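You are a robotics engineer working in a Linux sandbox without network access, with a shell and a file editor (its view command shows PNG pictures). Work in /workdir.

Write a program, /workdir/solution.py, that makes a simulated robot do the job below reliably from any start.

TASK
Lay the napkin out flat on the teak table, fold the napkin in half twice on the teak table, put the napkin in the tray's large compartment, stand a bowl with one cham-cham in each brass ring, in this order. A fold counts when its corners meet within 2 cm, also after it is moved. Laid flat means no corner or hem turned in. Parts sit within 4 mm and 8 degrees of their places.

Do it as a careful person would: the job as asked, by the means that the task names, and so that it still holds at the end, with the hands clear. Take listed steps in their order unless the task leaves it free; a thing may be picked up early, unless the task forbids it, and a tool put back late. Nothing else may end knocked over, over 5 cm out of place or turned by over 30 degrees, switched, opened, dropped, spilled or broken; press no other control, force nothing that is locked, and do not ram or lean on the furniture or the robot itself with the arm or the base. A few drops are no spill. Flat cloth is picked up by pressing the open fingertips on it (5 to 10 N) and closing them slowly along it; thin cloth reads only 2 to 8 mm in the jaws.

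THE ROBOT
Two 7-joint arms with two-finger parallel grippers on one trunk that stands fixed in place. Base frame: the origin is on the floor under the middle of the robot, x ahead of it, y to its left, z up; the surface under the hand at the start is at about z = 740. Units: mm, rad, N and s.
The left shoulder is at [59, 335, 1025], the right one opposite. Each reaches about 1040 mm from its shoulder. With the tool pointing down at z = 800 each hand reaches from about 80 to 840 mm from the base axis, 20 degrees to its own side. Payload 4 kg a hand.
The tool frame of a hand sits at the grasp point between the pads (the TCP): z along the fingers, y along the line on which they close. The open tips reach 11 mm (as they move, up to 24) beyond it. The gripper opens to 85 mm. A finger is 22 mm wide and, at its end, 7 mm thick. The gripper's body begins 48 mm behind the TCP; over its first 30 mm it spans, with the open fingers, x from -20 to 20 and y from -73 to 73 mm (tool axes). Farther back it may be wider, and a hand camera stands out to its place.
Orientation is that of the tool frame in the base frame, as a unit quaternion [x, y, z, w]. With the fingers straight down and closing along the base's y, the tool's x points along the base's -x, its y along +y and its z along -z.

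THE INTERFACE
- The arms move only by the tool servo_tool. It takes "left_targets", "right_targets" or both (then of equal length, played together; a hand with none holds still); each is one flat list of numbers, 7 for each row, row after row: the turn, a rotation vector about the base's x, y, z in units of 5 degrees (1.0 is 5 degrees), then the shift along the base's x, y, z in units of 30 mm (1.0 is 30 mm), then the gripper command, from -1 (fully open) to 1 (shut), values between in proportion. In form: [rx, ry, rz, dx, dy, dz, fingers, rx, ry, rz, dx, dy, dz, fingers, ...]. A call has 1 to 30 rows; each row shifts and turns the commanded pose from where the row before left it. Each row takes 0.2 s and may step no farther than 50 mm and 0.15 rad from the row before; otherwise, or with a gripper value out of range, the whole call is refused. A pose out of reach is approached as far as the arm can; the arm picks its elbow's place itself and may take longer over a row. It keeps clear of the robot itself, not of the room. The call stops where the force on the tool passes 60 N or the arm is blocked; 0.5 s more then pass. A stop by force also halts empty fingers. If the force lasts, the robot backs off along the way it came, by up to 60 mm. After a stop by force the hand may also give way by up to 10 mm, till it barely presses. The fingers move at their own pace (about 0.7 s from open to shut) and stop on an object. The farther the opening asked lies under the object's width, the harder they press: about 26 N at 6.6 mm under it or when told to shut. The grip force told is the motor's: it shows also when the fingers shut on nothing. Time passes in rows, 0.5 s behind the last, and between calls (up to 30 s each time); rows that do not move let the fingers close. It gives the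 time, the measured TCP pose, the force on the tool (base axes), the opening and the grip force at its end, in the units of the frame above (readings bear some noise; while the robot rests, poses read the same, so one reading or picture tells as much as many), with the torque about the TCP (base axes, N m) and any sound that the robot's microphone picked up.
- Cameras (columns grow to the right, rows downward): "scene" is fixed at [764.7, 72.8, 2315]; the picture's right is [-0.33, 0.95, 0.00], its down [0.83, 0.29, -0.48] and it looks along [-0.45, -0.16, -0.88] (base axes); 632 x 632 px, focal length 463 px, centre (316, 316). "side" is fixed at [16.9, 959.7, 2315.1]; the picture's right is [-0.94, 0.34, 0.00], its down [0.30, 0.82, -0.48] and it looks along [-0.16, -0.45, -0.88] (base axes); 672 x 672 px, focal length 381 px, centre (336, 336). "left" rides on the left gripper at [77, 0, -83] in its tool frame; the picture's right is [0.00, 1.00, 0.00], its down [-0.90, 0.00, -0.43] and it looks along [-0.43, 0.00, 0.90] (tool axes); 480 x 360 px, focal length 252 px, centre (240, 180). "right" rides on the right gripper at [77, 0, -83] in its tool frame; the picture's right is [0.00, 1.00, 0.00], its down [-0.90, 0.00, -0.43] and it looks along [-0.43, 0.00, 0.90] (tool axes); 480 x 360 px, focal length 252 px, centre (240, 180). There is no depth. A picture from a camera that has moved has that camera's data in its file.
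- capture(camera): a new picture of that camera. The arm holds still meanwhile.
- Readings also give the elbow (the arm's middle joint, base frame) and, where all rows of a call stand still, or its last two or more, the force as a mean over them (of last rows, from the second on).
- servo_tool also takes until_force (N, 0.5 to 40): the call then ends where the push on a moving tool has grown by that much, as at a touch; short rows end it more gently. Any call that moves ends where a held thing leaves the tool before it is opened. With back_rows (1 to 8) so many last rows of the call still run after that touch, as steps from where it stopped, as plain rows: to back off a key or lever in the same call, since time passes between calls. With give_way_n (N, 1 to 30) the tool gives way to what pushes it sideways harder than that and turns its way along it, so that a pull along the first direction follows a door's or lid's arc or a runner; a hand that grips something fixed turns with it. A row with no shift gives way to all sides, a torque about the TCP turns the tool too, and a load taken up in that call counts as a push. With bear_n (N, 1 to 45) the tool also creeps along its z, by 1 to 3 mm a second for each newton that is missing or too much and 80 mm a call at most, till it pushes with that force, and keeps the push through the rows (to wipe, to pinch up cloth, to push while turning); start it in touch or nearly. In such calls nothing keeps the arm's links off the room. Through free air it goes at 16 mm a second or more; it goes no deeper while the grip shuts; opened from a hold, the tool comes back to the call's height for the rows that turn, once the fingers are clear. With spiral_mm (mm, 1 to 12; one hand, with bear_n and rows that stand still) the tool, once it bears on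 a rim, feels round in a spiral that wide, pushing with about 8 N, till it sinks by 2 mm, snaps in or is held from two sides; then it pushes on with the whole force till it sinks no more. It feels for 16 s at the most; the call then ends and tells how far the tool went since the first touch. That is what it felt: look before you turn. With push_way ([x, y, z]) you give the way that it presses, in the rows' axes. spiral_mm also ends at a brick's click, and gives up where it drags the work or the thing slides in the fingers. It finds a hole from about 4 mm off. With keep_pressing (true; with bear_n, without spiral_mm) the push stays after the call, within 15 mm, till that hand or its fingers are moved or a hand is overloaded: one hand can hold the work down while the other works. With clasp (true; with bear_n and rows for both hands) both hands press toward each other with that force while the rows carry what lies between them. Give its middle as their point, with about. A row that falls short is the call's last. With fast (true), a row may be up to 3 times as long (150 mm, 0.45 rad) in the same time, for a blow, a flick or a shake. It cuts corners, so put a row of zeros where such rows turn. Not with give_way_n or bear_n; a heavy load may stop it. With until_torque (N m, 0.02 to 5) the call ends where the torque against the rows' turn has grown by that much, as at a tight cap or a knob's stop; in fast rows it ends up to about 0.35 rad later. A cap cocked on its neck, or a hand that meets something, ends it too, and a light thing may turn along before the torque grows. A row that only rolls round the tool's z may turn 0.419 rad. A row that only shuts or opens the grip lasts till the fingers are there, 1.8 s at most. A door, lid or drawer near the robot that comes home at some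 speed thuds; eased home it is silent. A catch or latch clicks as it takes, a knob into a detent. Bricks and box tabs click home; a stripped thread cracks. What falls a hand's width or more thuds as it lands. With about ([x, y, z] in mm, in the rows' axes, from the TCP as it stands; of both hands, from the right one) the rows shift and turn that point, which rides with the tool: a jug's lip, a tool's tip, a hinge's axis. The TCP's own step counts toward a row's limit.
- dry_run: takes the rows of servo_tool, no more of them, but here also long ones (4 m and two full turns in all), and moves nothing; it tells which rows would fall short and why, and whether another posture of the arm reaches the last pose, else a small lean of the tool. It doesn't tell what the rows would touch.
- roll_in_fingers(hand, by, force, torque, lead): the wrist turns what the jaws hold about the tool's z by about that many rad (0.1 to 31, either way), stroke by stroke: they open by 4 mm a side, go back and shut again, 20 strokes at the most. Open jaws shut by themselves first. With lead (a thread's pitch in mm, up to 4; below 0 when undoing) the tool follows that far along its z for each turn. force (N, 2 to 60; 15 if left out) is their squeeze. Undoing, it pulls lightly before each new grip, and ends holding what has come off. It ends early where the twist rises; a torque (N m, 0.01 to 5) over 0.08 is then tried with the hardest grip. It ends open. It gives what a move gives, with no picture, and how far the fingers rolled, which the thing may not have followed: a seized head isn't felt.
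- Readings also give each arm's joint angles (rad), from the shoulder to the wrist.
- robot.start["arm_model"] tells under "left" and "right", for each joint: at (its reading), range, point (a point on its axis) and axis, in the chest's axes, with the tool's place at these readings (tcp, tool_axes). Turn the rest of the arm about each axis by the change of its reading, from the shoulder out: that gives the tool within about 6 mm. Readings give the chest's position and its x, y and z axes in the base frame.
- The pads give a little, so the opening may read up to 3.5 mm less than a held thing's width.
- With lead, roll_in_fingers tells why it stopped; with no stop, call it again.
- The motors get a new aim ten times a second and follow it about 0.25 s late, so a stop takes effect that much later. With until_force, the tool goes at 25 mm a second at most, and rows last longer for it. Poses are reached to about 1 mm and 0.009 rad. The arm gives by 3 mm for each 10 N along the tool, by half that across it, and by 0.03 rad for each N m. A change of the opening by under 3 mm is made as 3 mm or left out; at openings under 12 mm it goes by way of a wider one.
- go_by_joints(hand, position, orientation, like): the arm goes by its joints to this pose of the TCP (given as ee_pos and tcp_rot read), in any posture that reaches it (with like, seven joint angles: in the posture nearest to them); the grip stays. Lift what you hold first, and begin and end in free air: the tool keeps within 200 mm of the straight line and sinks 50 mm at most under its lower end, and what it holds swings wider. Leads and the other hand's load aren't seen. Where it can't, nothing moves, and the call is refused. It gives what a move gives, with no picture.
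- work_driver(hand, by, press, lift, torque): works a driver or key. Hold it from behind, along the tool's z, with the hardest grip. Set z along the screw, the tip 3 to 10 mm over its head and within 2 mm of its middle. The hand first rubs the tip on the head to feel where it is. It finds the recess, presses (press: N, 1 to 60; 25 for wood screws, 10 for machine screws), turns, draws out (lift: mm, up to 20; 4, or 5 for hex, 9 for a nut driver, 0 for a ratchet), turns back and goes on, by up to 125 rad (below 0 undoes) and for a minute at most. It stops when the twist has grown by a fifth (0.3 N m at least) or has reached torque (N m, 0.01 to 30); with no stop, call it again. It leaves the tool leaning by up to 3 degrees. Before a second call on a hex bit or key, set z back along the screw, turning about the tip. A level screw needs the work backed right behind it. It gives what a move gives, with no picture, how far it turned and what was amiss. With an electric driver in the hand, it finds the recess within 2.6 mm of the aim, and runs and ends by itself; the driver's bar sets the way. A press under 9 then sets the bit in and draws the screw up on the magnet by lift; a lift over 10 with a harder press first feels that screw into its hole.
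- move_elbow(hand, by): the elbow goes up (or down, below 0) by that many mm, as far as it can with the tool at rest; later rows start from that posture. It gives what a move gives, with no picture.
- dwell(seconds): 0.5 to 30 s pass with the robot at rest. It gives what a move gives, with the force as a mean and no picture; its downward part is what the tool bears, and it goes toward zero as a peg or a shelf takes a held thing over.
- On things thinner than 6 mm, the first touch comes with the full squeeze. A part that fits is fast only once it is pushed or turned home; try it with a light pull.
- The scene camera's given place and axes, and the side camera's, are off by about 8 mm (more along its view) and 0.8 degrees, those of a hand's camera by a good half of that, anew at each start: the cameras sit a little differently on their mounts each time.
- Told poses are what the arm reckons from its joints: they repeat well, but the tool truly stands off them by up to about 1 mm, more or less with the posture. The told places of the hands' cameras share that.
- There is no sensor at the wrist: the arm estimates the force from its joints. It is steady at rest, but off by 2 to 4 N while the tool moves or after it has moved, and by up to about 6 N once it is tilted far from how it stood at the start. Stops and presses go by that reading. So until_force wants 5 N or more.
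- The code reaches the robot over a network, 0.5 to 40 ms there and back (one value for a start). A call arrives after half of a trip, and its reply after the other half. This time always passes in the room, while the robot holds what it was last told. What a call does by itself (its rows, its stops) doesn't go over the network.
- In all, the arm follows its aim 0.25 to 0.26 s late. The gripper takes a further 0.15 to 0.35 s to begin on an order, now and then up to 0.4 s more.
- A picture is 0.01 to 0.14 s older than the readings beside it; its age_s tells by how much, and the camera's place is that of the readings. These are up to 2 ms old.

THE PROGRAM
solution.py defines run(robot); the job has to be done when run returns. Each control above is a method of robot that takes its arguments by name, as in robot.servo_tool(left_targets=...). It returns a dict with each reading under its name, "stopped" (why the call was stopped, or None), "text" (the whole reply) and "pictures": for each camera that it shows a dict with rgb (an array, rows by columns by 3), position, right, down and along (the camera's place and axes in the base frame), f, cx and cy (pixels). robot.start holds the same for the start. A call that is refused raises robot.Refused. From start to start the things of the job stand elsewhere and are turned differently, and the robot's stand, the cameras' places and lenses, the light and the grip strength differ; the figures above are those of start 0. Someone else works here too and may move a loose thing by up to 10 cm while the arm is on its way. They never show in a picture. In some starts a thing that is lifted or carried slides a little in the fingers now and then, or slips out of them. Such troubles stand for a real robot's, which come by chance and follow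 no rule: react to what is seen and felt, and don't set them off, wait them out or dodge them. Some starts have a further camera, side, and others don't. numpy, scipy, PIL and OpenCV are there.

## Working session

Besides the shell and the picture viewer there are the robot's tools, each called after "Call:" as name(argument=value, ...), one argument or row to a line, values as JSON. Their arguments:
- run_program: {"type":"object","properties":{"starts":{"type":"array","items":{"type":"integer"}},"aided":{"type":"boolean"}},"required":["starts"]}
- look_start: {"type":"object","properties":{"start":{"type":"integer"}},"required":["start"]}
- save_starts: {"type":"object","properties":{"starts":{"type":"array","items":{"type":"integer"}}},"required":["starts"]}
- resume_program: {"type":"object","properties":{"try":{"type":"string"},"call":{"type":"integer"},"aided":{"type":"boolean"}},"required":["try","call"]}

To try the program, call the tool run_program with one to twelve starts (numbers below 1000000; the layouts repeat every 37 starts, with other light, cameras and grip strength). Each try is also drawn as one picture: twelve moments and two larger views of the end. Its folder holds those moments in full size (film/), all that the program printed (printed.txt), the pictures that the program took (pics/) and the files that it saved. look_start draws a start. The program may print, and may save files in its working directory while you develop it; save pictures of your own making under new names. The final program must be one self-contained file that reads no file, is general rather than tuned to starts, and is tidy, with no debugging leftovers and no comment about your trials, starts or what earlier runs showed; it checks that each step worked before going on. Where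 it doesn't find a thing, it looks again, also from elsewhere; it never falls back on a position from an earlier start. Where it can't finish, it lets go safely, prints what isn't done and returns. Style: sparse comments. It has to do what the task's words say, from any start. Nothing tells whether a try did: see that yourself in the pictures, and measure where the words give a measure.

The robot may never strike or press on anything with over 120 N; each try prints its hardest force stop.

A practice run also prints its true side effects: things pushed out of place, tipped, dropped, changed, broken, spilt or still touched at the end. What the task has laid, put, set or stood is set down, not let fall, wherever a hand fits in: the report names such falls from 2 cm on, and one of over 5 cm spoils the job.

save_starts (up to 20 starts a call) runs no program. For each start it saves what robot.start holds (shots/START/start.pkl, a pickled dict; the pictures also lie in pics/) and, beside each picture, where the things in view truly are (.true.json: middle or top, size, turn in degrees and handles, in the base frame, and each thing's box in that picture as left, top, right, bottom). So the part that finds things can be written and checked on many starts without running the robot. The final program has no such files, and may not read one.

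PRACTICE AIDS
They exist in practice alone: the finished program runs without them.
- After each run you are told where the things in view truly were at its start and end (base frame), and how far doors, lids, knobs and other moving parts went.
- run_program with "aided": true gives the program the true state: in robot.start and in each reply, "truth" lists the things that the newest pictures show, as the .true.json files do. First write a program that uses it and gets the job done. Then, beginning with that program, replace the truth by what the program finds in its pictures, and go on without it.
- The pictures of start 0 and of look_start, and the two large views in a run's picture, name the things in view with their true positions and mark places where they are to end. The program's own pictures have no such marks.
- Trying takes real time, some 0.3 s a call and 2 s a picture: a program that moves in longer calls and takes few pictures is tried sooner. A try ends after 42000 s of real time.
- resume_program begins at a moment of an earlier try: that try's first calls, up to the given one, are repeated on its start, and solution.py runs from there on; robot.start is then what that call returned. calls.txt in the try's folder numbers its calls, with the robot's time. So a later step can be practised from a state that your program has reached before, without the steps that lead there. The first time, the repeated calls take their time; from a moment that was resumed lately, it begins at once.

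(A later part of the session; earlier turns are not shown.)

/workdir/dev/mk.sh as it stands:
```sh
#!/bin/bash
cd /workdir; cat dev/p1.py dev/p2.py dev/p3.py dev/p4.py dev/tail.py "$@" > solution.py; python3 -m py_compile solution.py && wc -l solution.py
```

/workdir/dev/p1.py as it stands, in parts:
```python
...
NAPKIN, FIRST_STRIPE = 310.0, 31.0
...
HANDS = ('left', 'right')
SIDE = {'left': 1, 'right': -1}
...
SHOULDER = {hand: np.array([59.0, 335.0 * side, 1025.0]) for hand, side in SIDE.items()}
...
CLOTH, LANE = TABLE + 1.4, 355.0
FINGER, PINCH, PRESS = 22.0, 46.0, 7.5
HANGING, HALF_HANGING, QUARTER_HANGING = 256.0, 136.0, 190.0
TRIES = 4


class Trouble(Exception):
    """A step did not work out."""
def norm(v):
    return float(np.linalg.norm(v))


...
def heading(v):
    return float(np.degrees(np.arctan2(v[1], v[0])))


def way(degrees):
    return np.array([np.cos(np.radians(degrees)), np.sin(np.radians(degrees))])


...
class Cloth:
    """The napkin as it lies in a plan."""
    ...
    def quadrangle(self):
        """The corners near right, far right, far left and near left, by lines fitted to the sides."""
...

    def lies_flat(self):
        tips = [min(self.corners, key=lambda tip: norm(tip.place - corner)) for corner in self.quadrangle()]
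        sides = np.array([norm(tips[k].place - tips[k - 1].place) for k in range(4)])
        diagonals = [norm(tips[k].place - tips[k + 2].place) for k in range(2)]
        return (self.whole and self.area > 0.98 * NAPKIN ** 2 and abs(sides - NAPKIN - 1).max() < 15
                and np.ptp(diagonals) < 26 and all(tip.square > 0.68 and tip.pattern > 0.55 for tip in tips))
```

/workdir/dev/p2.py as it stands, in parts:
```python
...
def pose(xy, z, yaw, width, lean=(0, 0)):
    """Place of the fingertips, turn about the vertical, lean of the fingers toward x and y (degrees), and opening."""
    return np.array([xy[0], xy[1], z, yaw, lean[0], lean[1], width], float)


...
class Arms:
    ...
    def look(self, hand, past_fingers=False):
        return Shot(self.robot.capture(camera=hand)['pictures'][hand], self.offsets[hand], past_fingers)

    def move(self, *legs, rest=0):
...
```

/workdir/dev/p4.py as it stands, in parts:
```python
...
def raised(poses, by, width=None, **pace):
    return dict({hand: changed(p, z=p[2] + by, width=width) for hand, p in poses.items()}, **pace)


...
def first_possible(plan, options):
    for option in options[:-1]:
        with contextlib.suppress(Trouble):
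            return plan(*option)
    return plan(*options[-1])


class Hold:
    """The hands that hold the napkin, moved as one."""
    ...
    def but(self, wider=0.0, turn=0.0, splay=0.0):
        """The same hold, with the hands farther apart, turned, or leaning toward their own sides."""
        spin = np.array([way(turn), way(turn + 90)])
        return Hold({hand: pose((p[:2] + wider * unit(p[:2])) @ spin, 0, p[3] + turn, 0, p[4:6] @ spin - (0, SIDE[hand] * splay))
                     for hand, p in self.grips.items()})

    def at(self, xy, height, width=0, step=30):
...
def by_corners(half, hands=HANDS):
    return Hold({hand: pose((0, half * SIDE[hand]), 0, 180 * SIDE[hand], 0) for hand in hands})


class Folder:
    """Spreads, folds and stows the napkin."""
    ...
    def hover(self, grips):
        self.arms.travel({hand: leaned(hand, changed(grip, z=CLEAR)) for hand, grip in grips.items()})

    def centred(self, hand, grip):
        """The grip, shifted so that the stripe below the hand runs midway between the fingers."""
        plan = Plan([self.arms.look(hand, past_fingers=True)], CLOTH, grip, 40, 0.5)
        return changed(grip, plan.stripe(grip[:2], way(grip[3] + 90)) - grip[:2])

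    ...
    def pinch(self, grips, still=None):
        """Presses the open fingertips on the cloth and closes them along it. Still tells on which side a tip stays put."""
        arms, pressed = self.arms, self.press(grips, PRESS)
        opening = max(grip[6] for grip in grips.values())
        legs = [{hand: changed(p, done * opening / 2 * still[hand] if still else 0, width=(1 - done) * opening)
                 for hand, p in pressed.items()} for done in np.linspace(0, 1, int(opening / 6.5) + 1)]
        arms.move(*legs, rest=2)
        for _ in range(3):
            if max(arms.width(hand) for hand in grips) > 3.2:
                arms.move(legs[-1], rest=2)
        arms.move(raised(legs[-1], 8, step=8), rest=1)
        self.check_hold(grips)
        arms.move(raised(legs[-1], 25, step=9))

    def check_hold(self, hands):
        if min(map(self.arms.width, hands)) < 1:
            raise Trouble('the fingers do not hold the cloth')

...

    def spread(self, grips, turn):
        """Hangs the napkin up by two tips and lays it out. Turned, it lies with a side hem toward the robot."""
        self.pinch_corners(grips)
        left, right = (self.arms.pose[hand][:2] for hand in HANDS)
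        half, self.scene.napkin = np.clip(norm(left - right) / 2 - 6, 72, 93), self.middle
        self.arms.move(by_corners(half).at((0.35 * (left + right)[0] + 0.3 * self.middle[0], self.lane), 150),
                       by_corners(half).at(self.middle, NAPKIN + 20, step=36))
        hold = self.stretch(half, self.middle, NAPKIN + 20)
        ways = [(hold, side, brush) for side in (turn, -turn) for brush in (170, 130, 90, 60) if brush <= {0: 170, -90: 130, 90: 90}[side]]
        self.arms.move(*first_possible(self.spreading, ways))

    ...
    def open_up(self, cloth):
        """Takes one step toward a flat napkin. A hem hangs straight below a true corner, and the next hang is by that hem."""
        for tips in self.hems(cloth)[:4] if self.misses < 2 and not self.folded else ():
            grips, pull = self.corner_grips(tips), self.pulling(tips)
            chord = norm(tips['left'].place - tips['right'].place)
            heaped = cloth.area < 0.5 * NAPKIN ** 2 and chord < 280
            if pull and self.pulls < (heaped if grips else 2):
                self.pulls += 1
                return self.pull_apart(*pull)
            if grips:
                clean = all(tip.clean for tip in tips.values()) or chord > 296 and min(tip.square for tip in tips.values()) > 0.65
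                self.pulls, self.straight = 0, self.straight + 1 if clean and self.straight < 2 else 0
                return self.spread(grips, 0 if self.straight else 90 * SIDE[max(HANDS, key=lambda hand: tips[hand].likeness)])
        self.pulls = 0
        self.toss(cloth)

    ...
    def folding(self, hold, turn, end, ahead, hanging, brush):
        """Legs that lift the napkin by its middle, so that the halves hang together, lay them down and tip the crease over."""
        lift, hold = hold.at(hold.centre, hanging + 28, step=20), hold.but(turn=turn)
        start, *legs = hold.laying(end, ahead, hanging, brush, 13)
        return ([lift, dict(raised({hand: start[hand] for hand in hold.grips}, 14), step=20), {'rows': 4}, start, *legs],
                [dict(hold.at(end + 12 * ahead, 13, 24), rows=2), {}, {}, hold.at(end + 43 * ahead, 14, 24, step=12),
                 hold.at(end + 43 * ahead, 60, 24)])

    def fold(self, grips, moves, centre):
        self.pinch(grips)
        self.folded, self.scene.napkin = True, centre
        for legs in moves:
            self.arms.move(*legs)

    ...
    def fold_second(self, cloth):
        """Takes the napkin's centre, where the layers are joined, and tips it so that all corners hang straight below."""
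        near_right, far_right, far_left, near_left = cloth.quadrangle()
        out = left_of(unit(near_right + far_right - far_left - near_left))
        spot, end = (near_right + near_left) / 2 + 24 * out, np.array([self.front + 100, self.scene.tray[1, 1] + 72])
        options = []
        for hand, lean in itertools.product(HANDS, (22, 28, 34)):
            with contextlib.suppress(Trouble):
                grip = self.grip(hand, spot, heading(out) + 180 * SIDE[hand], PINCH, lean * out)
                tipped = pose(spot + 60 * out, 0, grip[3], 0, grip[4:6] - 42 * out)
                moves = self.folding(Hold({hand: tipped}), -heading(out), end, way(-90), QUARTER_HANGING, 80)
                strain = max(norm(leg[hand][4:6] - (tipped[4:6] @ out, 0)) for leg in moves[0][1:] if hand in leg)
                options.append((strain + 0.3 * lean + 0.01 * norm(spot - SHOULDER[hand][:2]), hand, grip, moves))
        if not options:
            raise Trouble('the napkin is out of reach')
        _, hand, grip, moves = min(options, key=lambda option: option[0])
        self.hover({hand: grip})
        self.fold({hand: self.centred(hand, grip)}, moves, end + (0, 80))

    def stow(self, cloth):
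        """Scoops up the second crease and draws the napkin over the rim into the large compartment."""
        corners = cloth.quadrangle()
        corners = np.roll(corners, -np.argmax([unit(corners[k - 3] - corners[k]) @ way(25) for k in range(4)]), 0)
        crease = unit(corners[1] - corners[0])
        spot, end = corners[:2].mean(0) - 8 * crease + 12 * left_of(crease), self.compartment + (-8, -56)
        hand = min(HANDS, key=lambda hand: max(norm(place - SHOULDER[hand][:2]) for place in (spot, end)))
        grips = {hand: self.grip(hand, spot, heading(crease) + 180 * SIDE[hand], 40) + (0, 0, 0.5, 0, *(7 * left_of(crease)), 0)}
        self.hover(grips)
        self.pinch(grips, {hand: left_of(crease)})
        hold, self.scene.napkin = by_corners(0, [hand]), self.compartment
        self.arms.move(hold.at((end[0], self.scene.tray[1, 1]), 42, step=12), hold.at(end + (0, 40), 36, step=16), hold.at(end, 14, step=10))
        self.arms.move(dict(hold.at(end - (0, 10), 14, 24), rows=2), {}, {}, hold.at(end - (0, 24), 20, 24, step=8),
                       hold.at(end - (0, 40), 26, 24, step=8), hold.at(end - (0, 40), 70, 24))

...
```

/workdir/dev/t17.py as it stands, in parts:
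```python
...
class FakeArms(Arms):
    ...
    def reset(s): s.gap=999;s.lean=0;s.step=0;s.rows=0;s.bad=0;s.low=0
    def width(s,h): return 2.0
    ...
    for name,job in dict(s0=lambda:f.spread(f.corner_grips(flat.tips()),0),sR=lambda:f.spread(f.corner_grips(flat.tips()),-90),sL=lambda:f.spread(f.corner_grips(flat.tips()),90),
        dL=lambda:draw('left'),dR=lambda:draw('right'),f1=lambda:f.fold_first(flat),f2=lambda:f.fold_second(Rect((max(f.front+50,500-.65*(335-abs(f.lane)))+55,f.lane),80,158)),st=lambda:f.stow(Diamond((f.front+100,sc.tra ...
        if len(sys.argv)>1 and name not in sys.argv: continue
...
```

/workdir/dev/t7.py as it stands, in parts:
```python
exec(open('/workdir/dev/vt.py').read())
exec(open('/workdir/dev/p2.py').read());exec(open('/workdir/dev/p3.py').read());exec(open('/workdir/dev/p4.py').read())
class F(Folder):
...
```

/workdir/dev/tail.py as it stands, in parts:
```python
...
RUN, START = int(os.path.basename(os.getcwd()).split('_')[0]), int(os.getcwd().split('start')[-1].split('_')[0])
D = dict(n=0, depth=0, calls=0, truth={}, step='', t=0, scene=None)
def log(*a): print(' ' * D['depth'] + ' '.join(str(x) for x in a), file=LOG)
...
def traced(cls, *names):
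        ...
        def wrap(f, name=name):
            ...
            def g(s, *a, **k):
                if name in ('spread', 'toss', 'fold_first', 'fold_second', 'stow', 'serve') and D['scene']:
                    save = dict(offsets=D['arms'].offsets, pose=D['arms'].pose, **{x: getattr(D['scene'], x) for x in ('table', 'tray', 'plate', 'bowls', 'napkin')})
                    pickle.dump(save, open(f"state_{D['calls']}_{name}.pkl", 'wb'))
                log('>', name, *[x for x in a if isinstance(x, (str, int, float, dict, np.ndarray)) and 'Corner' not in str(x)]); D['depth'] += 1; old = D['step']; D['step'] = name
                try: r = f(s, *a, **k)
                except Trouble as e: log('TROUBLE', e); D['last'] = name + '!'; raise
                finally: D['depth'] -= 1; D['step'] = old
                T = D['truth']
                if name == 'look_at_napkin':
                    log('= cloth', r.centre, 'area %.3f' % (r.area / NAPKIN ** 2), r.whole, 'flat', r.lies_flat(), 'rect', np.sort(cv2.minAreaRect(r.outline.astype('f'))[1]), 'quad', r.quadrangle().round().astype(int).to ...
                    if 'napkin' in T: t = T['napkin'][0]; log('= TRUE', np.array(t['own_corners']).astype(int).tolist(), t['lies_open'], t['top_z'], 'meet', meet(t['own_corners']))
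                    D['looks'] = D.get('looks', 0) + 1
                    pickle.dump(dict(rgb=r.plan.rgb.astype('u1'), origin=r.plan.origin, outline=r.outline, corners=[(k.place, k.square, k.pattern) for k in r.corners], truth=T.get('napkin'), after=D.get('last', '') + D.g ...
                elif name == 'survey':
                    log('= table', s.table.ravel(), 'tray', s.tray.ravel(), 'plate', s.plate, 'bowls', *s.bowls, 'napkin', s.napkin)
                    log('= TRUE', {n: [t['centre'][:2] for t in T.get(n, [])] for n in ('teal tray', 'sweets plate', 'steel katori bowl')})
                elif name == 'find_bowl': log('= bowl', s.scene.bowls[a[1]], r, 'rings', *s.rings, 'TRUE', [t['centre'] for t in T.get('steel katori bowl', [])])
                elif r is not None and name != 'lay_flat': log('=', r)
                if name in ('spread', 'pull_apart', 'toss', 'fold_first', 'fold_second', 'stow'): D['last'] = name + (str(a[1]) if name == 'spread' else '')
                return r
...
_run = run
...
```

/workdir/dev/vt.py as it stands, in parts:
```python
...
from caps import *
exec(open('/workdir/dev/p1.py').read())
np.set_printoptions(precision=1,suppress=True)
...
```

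```bash
cd /workdir; cp dev/p4.py dev/p4_058.py; python3 - <<'E'
s=open('dev/p4.py').read()
def rep(a,b):
    global s
    assert s.count(a)==1,(a,s.count(a)); s=s.replace(a,b)
rep("""        arms.move(raised(legs[-1], 8, step=8), rest=1)
        self.check_hold(grips)
""","""        with contextlib.suppress(Trouble):
            arms.move(raised(legs[-1], 8, step=8), rest=1)
        self.check_hold(grips)
""")
rep('''    def spread(self, grips, turn):
        """Hangs the napkin up by two tips and lays it out. Turned, it lies with a side hem toward the robot."""
''','''    def scraping(self, hold, hand):
        """Legs that draw the corner below this hand out over the tray's rim, which catches it where it is turned under."""
        rim = self.scene.tray[1] - (156 + 22 * SIDE[hand], 0)
        turned = [hold.but(turn=-90 * done, splay=14 * done) for done in (0.33, 0.67, 1)]
        swing = [hold.at(self.middle + (k + 1) / 3 * (rim - (0, 115) - self.middle), NAPKIN + 10, step=22) for k, hold in enumerate(turned)]
        stroke = [turned[-1].at(rim + (0, ahead), HANGING - lower, step=20) for ahead, lower in ((-115, -14), (-40, 20), (50, 70), (200, 70))]
        return [*swing, *stroke, *(hold.at(self.middle, NAPKIN + 10, step=22) for hold in (*turned[::-1], hold))]

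    def spread(self, grips, turn, tucked=None):
        """Hangs the napkin up by two tips and lays it out. Turned, it lies with a side hem toward the robot."""
''')
rep("""        ways = [(hold, side, brush)""","""        if tucked:
            with contextlib.suppress(Trouble):
                self.arms.move(*self.scraping(hold, tucked))
        ways = [(hold, side, brush)""")
rep("""                self.pulls, self.straight = 0, self.straight + 1 if clean and self.straight < 2 else 0
""","""                if clean and cloth.tucked() and self.straight < 3:
                    self.pulls, self.straight = 0, self.straight + 1
                    return self.spread(grips, 0, cloth.tucked())
                self.pulls, self.straight = 0, self.straight + 1 if clean and self.straight < 2 else 0
""")
a=s.index("        spot, end = (near_right + near_left) / 2 + 24 * out"); b=s.index("    def stow(self")
s=s[:a]+'''        edge, end = (near_right + near_left) / 2, np.array([self.front + 100, self.scene.tray[1, 1] + 72])
        options = []
        for hand, lean in itertools.product(HANDS, (LEAN, 45, 39, 33)):
            with contextlib.suppress(Trouble):
                spot = edge + (8 + 4 * self.misses + FINGER / 2 * np.cos(np.radians(lean))) * out
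                grip = self.grip(hand, spot, heading(out) + 180 * SIDE[hand], PINCH, lean * out)
                tipped = pose(spot + 60 * out, 0, grip[3], 0, grip[4:6] - 42 * out)
                moves = self.folding(Hold({hand: tipped}), -heading(out), end, way(-90), QUARTER_HANGING, 80)
                strain = max(norm(leg[hand][4:6] - (tipped[4:6] @ out, 0)) for leg in moves[0][1:] if hand in leg)
                options.append((strain - 0.5 * grip[4:6] @ out + 0.01 * abs(norm(spot - SHOULDER[hand][:2]) - 550), hand, grip, moves))
        if not options:
            raise Trouble('the napkin is out of reach')
        _, hand, grip, moves = min(options, key=lambda option: option[0])
        self.hover({hand: grip})
        self.fold({hand: self.centred(hand, grip)}, moves, end + (0, 80))

'''+s[b:]
open('dev/p4.py','w').write(s)
s=open('dev/p1.py').read()
rep("256.0, 136.0, 190.0","256.0, 136.0, 200.0")
rep("TRIES = 4","TRIES = 4\nLEAN = 45")
rep("""    def lies_flat(self):""","""    def tucked(self):
        \"\"\"The side on which a far corner of the spread napkin is turned in, if any.\"\"\"
        gaps = [np.linalg.norm(self.outline - corner, axis=1).min() for corner in self.quadrangle()[1:3]]
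        if self.area > 0.98 * NAPKIN ** 2 and 11 < max(gaps) < 30:
            return 'right' if gaps[0] > gaps[1] else 'left'

    def lies_flat(self):""")
open('dev/p1.py','w').write(s)
s=open('dev/t17.py').read()
rep("dL=lambda","scL=lambda:arms.move(by_corners(114).at(f.middle,330)) or arms.reset() or arms.move(*f.scraping(by_corners(114),'left')),scR=lambda:arms.move(by_corners(114).at(f.middle,330)) or arms.reset() or arms.move(*f.scraping(by_corners(114),'right')),dL=lambda")
open('dev/t17.py','w').write(s)
E
python3 dev/t17.py f2 scL scR 2>&1 | cut -c1-200
```

```text
     left [45.  0.] [[3, 0], [3, 0], [3, 0], [3, 0], [3, 0]]
[483 -92] scL g204 l39/0|scR g198 l43/0|f2 g199 l45/45
     left [45.  0.] [[3, 0], [3, 0], [3, 0], [3, 0], [3, 0]]
[483 -42] scL g208 l33/0|scR g202 l37/0|f2 g201 l45/45
     left [45.  0.] [[3, 0], [3, 0], [3, 0], [3, 0], [3, 0]]
[483   8] scL g213 l27/0|scR g207 l31/0|f2 g204 l45/45
     right [45.  0.] [[3, 0], [3, 0], [3, 0], [3, 0], [3, 0]]
[483  58] scL g219 l21/0|scR g213 l25/0|f2 g202 l45/45
     left [45.  0.] [[10, -10], [3, 0], [3, 0], [4, -2], [7, -9]]
[ 533 -242] scL g192 l71/0|scR g186 l78/0|f2 g165 l45/45
     left [45.  0.] [[3, 0], [3, 0], [3, 0], [3, 0], [3, 0]]
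[533 -42] scL g202 l36/0|scR g196 l40/0|f2 g201 l45/45
     left [45.  0.] [[3, 0], [3, 0], [3, 0], [3, 0], [3, 0]]
[533   8] scL g207 l30/0|scR g200 l34/0|f2 g204 l45/45
     right [45.  0.] [[3, 0], [3, 0], [3, 0], [3, 0], [3, 0]]
[533  58] scL g213 l25/0|scR g204 l30/0|f2 g202 l45/45
     left [45.  0.] [[3, 0], [3, 0], [3, 0], [3, 0], [3, 0]]
[ 583 -142] scL g187 l56/0|scR g180 l62/0|f2 g197 l45/45
     left [45.  0.] [[3, 0], [3, 0], [3, 0], [3, 0], [3, 0]]
[583 -92] scL g190 l48/0|scR g183 l54/0|f2 g199 l45/45
     left [45.  0.] [[3, 0], [3, 0], [3, 0], [3, 0], [3, 0]]
[583 -42] scL g193 l42/0|scR g187 l46/0|f2 g201 l45/45
     left [45.  0.] [[3, 0], [3, 0], [3, 0], [3, 0], [4, -2]]
[ 633 -142] scL g180 l62/0|scR g172 l68/0|f2 g196 l45/45
     left [45.  0.] [[3, 0], [3, 0], [3, 0], [3, 0], [3, 0]]
[633 -92] scL g182 l54/0|scR g175 l60/0|f2 g199 l45/45
     left [45.  0.] [[3, 0], [3, 0], [3, 0], [3, 0], [3, 0]]
[633 -42] scL g187 l46/0|scR g178 l51/0|f2 g201 l45/45
     right [45.  0.] [[3, 0], [3, 0], [3, 0], [3, 0], [3, 0]]
[683 -92] scL g174 l59/0|scR g164 l67/0|f2 g210 l45/45
     left [45.  0.] [[3, 0], [3, 0], [3, 0], [3, 0], [3, 0]]
[683   8] scL g182 l45/0|scR g173 l51/0|f2 g204 l45/45
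     left [33.  0.] [[-9, 0], [-9, 0], [-9, 0], [-9, 0], [-9, 0]]
[683 208] scL g165 l27/0|scR g165 l32/0|f2 g217 l33/33
     right [45.  0.] [[15, 16], [24, 34], [14, 15], [7, 5], [3, 0]]
[683 308] scL g159 l25/0|scR g166 l26/0|f2 g176 l45/45
     right [45.  0.] [[3, 0], [3, 0], [3, 0], [3, 0], [3, 0]]
[ 733 -142] scL X  the left hand's reach|scR X  the left hand's reach|f2 g215 l45/45
```

```bash
cd /workdir; sed -i 's/strain - 0.5 \* grip\[4:6\] @ out/strain - 1.2 * grip[4:6] @ out/' dev/p4.py; sed -i 's/^LEAN = 45/LEAN = 55/' dev/p1.py; python3 dev/t17.py f2 2>&1 | cut -c1-90 | paste - - | awk '{$1=$1};1'; sed -i 's/^LEAN = 55/LEAN = 45/' dev/p1.py
cat > dev/x20.py <<'E'
def truth(robot, what, origin=(0, 0, 0)):
    rep = robot.r.capture(camera='scene'); D['calls'] += 1
    t = [t for t in rep.get('truth', []) if t['name'] == 'napkin']
    if t: log('RESULT', what, (np.array(t[0]['own_corners']) - origin).round().astype(int).tolist(), [D['arms'].width(h) for h in HANDS])
def trial(robot):
    global TRIES, LEAN
    TRIES, LEAN = 1, 45 + 10 * (START % 2)
    _a, _s, _m, _sp = Folder.attempt, Folder.stretch, Cloth.measures, Folder.spreading
    def attempt(s, step, cloth):
        D['acts'] = D.get('acts', 0) + 1
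        if D['acts'] > 6 and step.__name__ == 'open_up': raise Trouble('enough')
        return _a(s, step, cloth)
    def stretch(s, half, xy, height):
        r = _s(s, half, xy, height); truth(robot, 'hang', (*xy, CLOTH + height)); return r
    def fold(s, grips, moves, centre):
        s.pinch(grips); s.folded, s.scene.napkin = True, centre
        if len(grips) == 1:
            h, = grips; log('GRIP', h, grips[h]); s.arms.look(h)
            s.arms.move(*moves[0][:3]); truth(robot, 'chang', s.arms.pose[h][:3]); moves = [moves[0][3:], moves[1]]
        for legs in moves: s.arms.move(*legs)
    Folder.attempt, Folder.stretch, Folder.fold = attempt, stretch, fold
    Cloth.measures = lambda s, a, b, spare: _m(s, a, b, spare) if a != b else s.area < 0.36 * NAPKIN ** 2 and cv2.minAreaRect(s.outline.astype('f'))[1] < (215, 215)
    _run(robot)
E
sed -i "s/D\['last'\] = name + (str(a\[1\]) if name == 'spread' else '')/D['last'] = name + (' '.join(map(str, a[1:])) if name == 'spread' else '')/" dev/tail.py
dev/mk.sh dev/x20.py
```

```text
left [55. 0.] [[13, 0], [13, 0], [13, 0], [13, 0], [13, 0]] [483 -92] f2 g199 l55/55
left [55. 0.] [[13, 0], [13, 0], [13, 0], [13, 0], [13, 0]] [483 -42] f2 g201 l55/55
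left [55. 0.] [[13, 0], [13, 0], [13, 0], [13, 0], [13, 0]] [483 8] f2 g204 l55/55
right [55. 0.] [[13, 0], [13, 0], [13, 0], [13, 0], [13, 0]] [483 58] f2 g202 l55/55
left [55. 0.] [[17, -5], [13, 0], [13, 0], [13, 0], [16, -5]] [ 533 -242] f2 g134 l55/55
left [55. 0.] [[13, 0], [13, 0], [13, 0], [13, 0], [13, 0]] [533 -42] f2 g201 l55/55
left [55. 0.] [[13, 0], [13, 0], [13, 0], [13, 0], [13, 0]] [533 8] f2 g204 l55/55
right [55. 0.] [[13, 0], [13, 0], [13, 0], [13, 0], [13, 0]] [533 58] f2 g202 l55/55
left [55. 0.] [[13, 0], [13, 0], [13, 0], [13, 0], [13, 0]] [ 583 -142] f2 g185 l55/55
left [55. 0.] [[13, 0], [13, 0], [13, 0], [13, 0], [13, 0]] [583 -92] f2 g199 l55/55
left [55. 0.] [[13, 0], [13, 0], [13, 0], [13, 0], [13, 0]] [583 -42] f2 g201 l55/55
left [55. 0.] [[13, 0], [13, 0], [13, 0], [13, 0], [13, 0]] [ 633 -142] f2 g196 l55/55
left [55. 0.] [[13, 0], [13, 0], [13, 0], [13, 0], [13, 0]] [633 -92] f2 g199 l55/55
left [55. 0.] [[13, 0], [13, 0], [13, 0], [13, 0], [13, 0]] [633 -42] f2 g201 l55/55
left [55. 0.] [[13, 0], [13, 0], [13, 0], [13, 0], [13, 0]] [683 -92] f2 g199 l55/55
left [55. 0.] [[13, 0], [13, 0], [13, 0], [13, 0], [13, 0]] [683 8] f2 g204 l55/55
right [55. 0.] [[13, 0], [24, 16], [13, 0], [13, 0], [13, 0]] [683 208] f2 g195 l55/55
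right [55. 0.] [[21, 11], [32, 31], [20, 10], [13, 0], [13, 0]] [683 308] f2 g143 l55/55
right [55. 0.] [[13, 0], [13, 0], [13, 0], [13, 0], [13, 0]] [ 733 -142] f2 g215 l55/55
1480 solution.py
```

```bash
cd /workdir && wc -l solution.py dev/p*.py dev/tail.py dev/x20.py && cat dev/x20.py && ls runs | tail -5
```

```text
  1480 solution.py
   392 dev/p1.py
   359 dev/p1n.py
   186 dev/p2.py
   365 dev/p3.py
   447 dev/p4.py
   293 dev/p4_020.py
   310 dev/p4_028.py
   382 dev/p4_033.py
   403 dev/p4_047.py
   427 dev/p4_048.py
   431 dev/p4_058.py
    67 dev/tail.py
    23 dev/x20.py
  5565 total
def truth(robot, what, origin=(0, 0, 0)):
    rep = robot.r.capture(camera='scene'); D['calls'] += 1
    t = [t for t in rep.get('truth', []) if t['name'] == 'napkin']
    if t: log('RESULT', what, (np.array(t[0]['own_corners']) - origin).round().astype(int).tolist(), [D['arms'].width(h) for h in HANDS])
def trial(robot):
    global TRIES, LEAN
    TRIES, LEAN = 1, 45 + 10 * (START % 2)
    _a, _s, _m, _sp = Folder.attempt, Folder.stretch, Cloth.measures, Folder.spreading
    def attempt(s, step, cloth):
        D['acts'] = D.get('acts', 0) + 1
        if D['acts'] > 6 and step.__name__ == 'open_up': raise Trouble('enough')
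        return _a(s, step, cloth)
    def stretch(s, half, xy, height):
        r = _s(s, half, xy, height); truth(robot, 'hang', (*xy, CLOTH + height)); return r
    def fold(s, grips, moves, centre):
        s.pinch(grips); s.folded, s.scene.napkin = True, centre
        if len(grips) == 1:
            h, = grips; log('GRIP', h, grips[h]); s.arms.look(h)
            s.arms.move(*moves[0][:3]); truth(robot, 'chang', s.arms.pose[h][:3]); moves = [moves[0][3:], moves[1]]
        for legs in moves: s.arms.move(*legs)
    Folder.attempt, Folder.stretch, Folder.fold = attempt, stretch, fold
    Cloth.measures = lambda s, a, b, spare: _m(s, a, b, spare) if a != b else s.area < 0.36 * NAPKIN ** 2 and cv2.minAreaRect(s.outline.astype('f'))[1] < (215, 215)
    _run(robot)
060_start562
061_start562
062_start562
063_start562
064_start562
```

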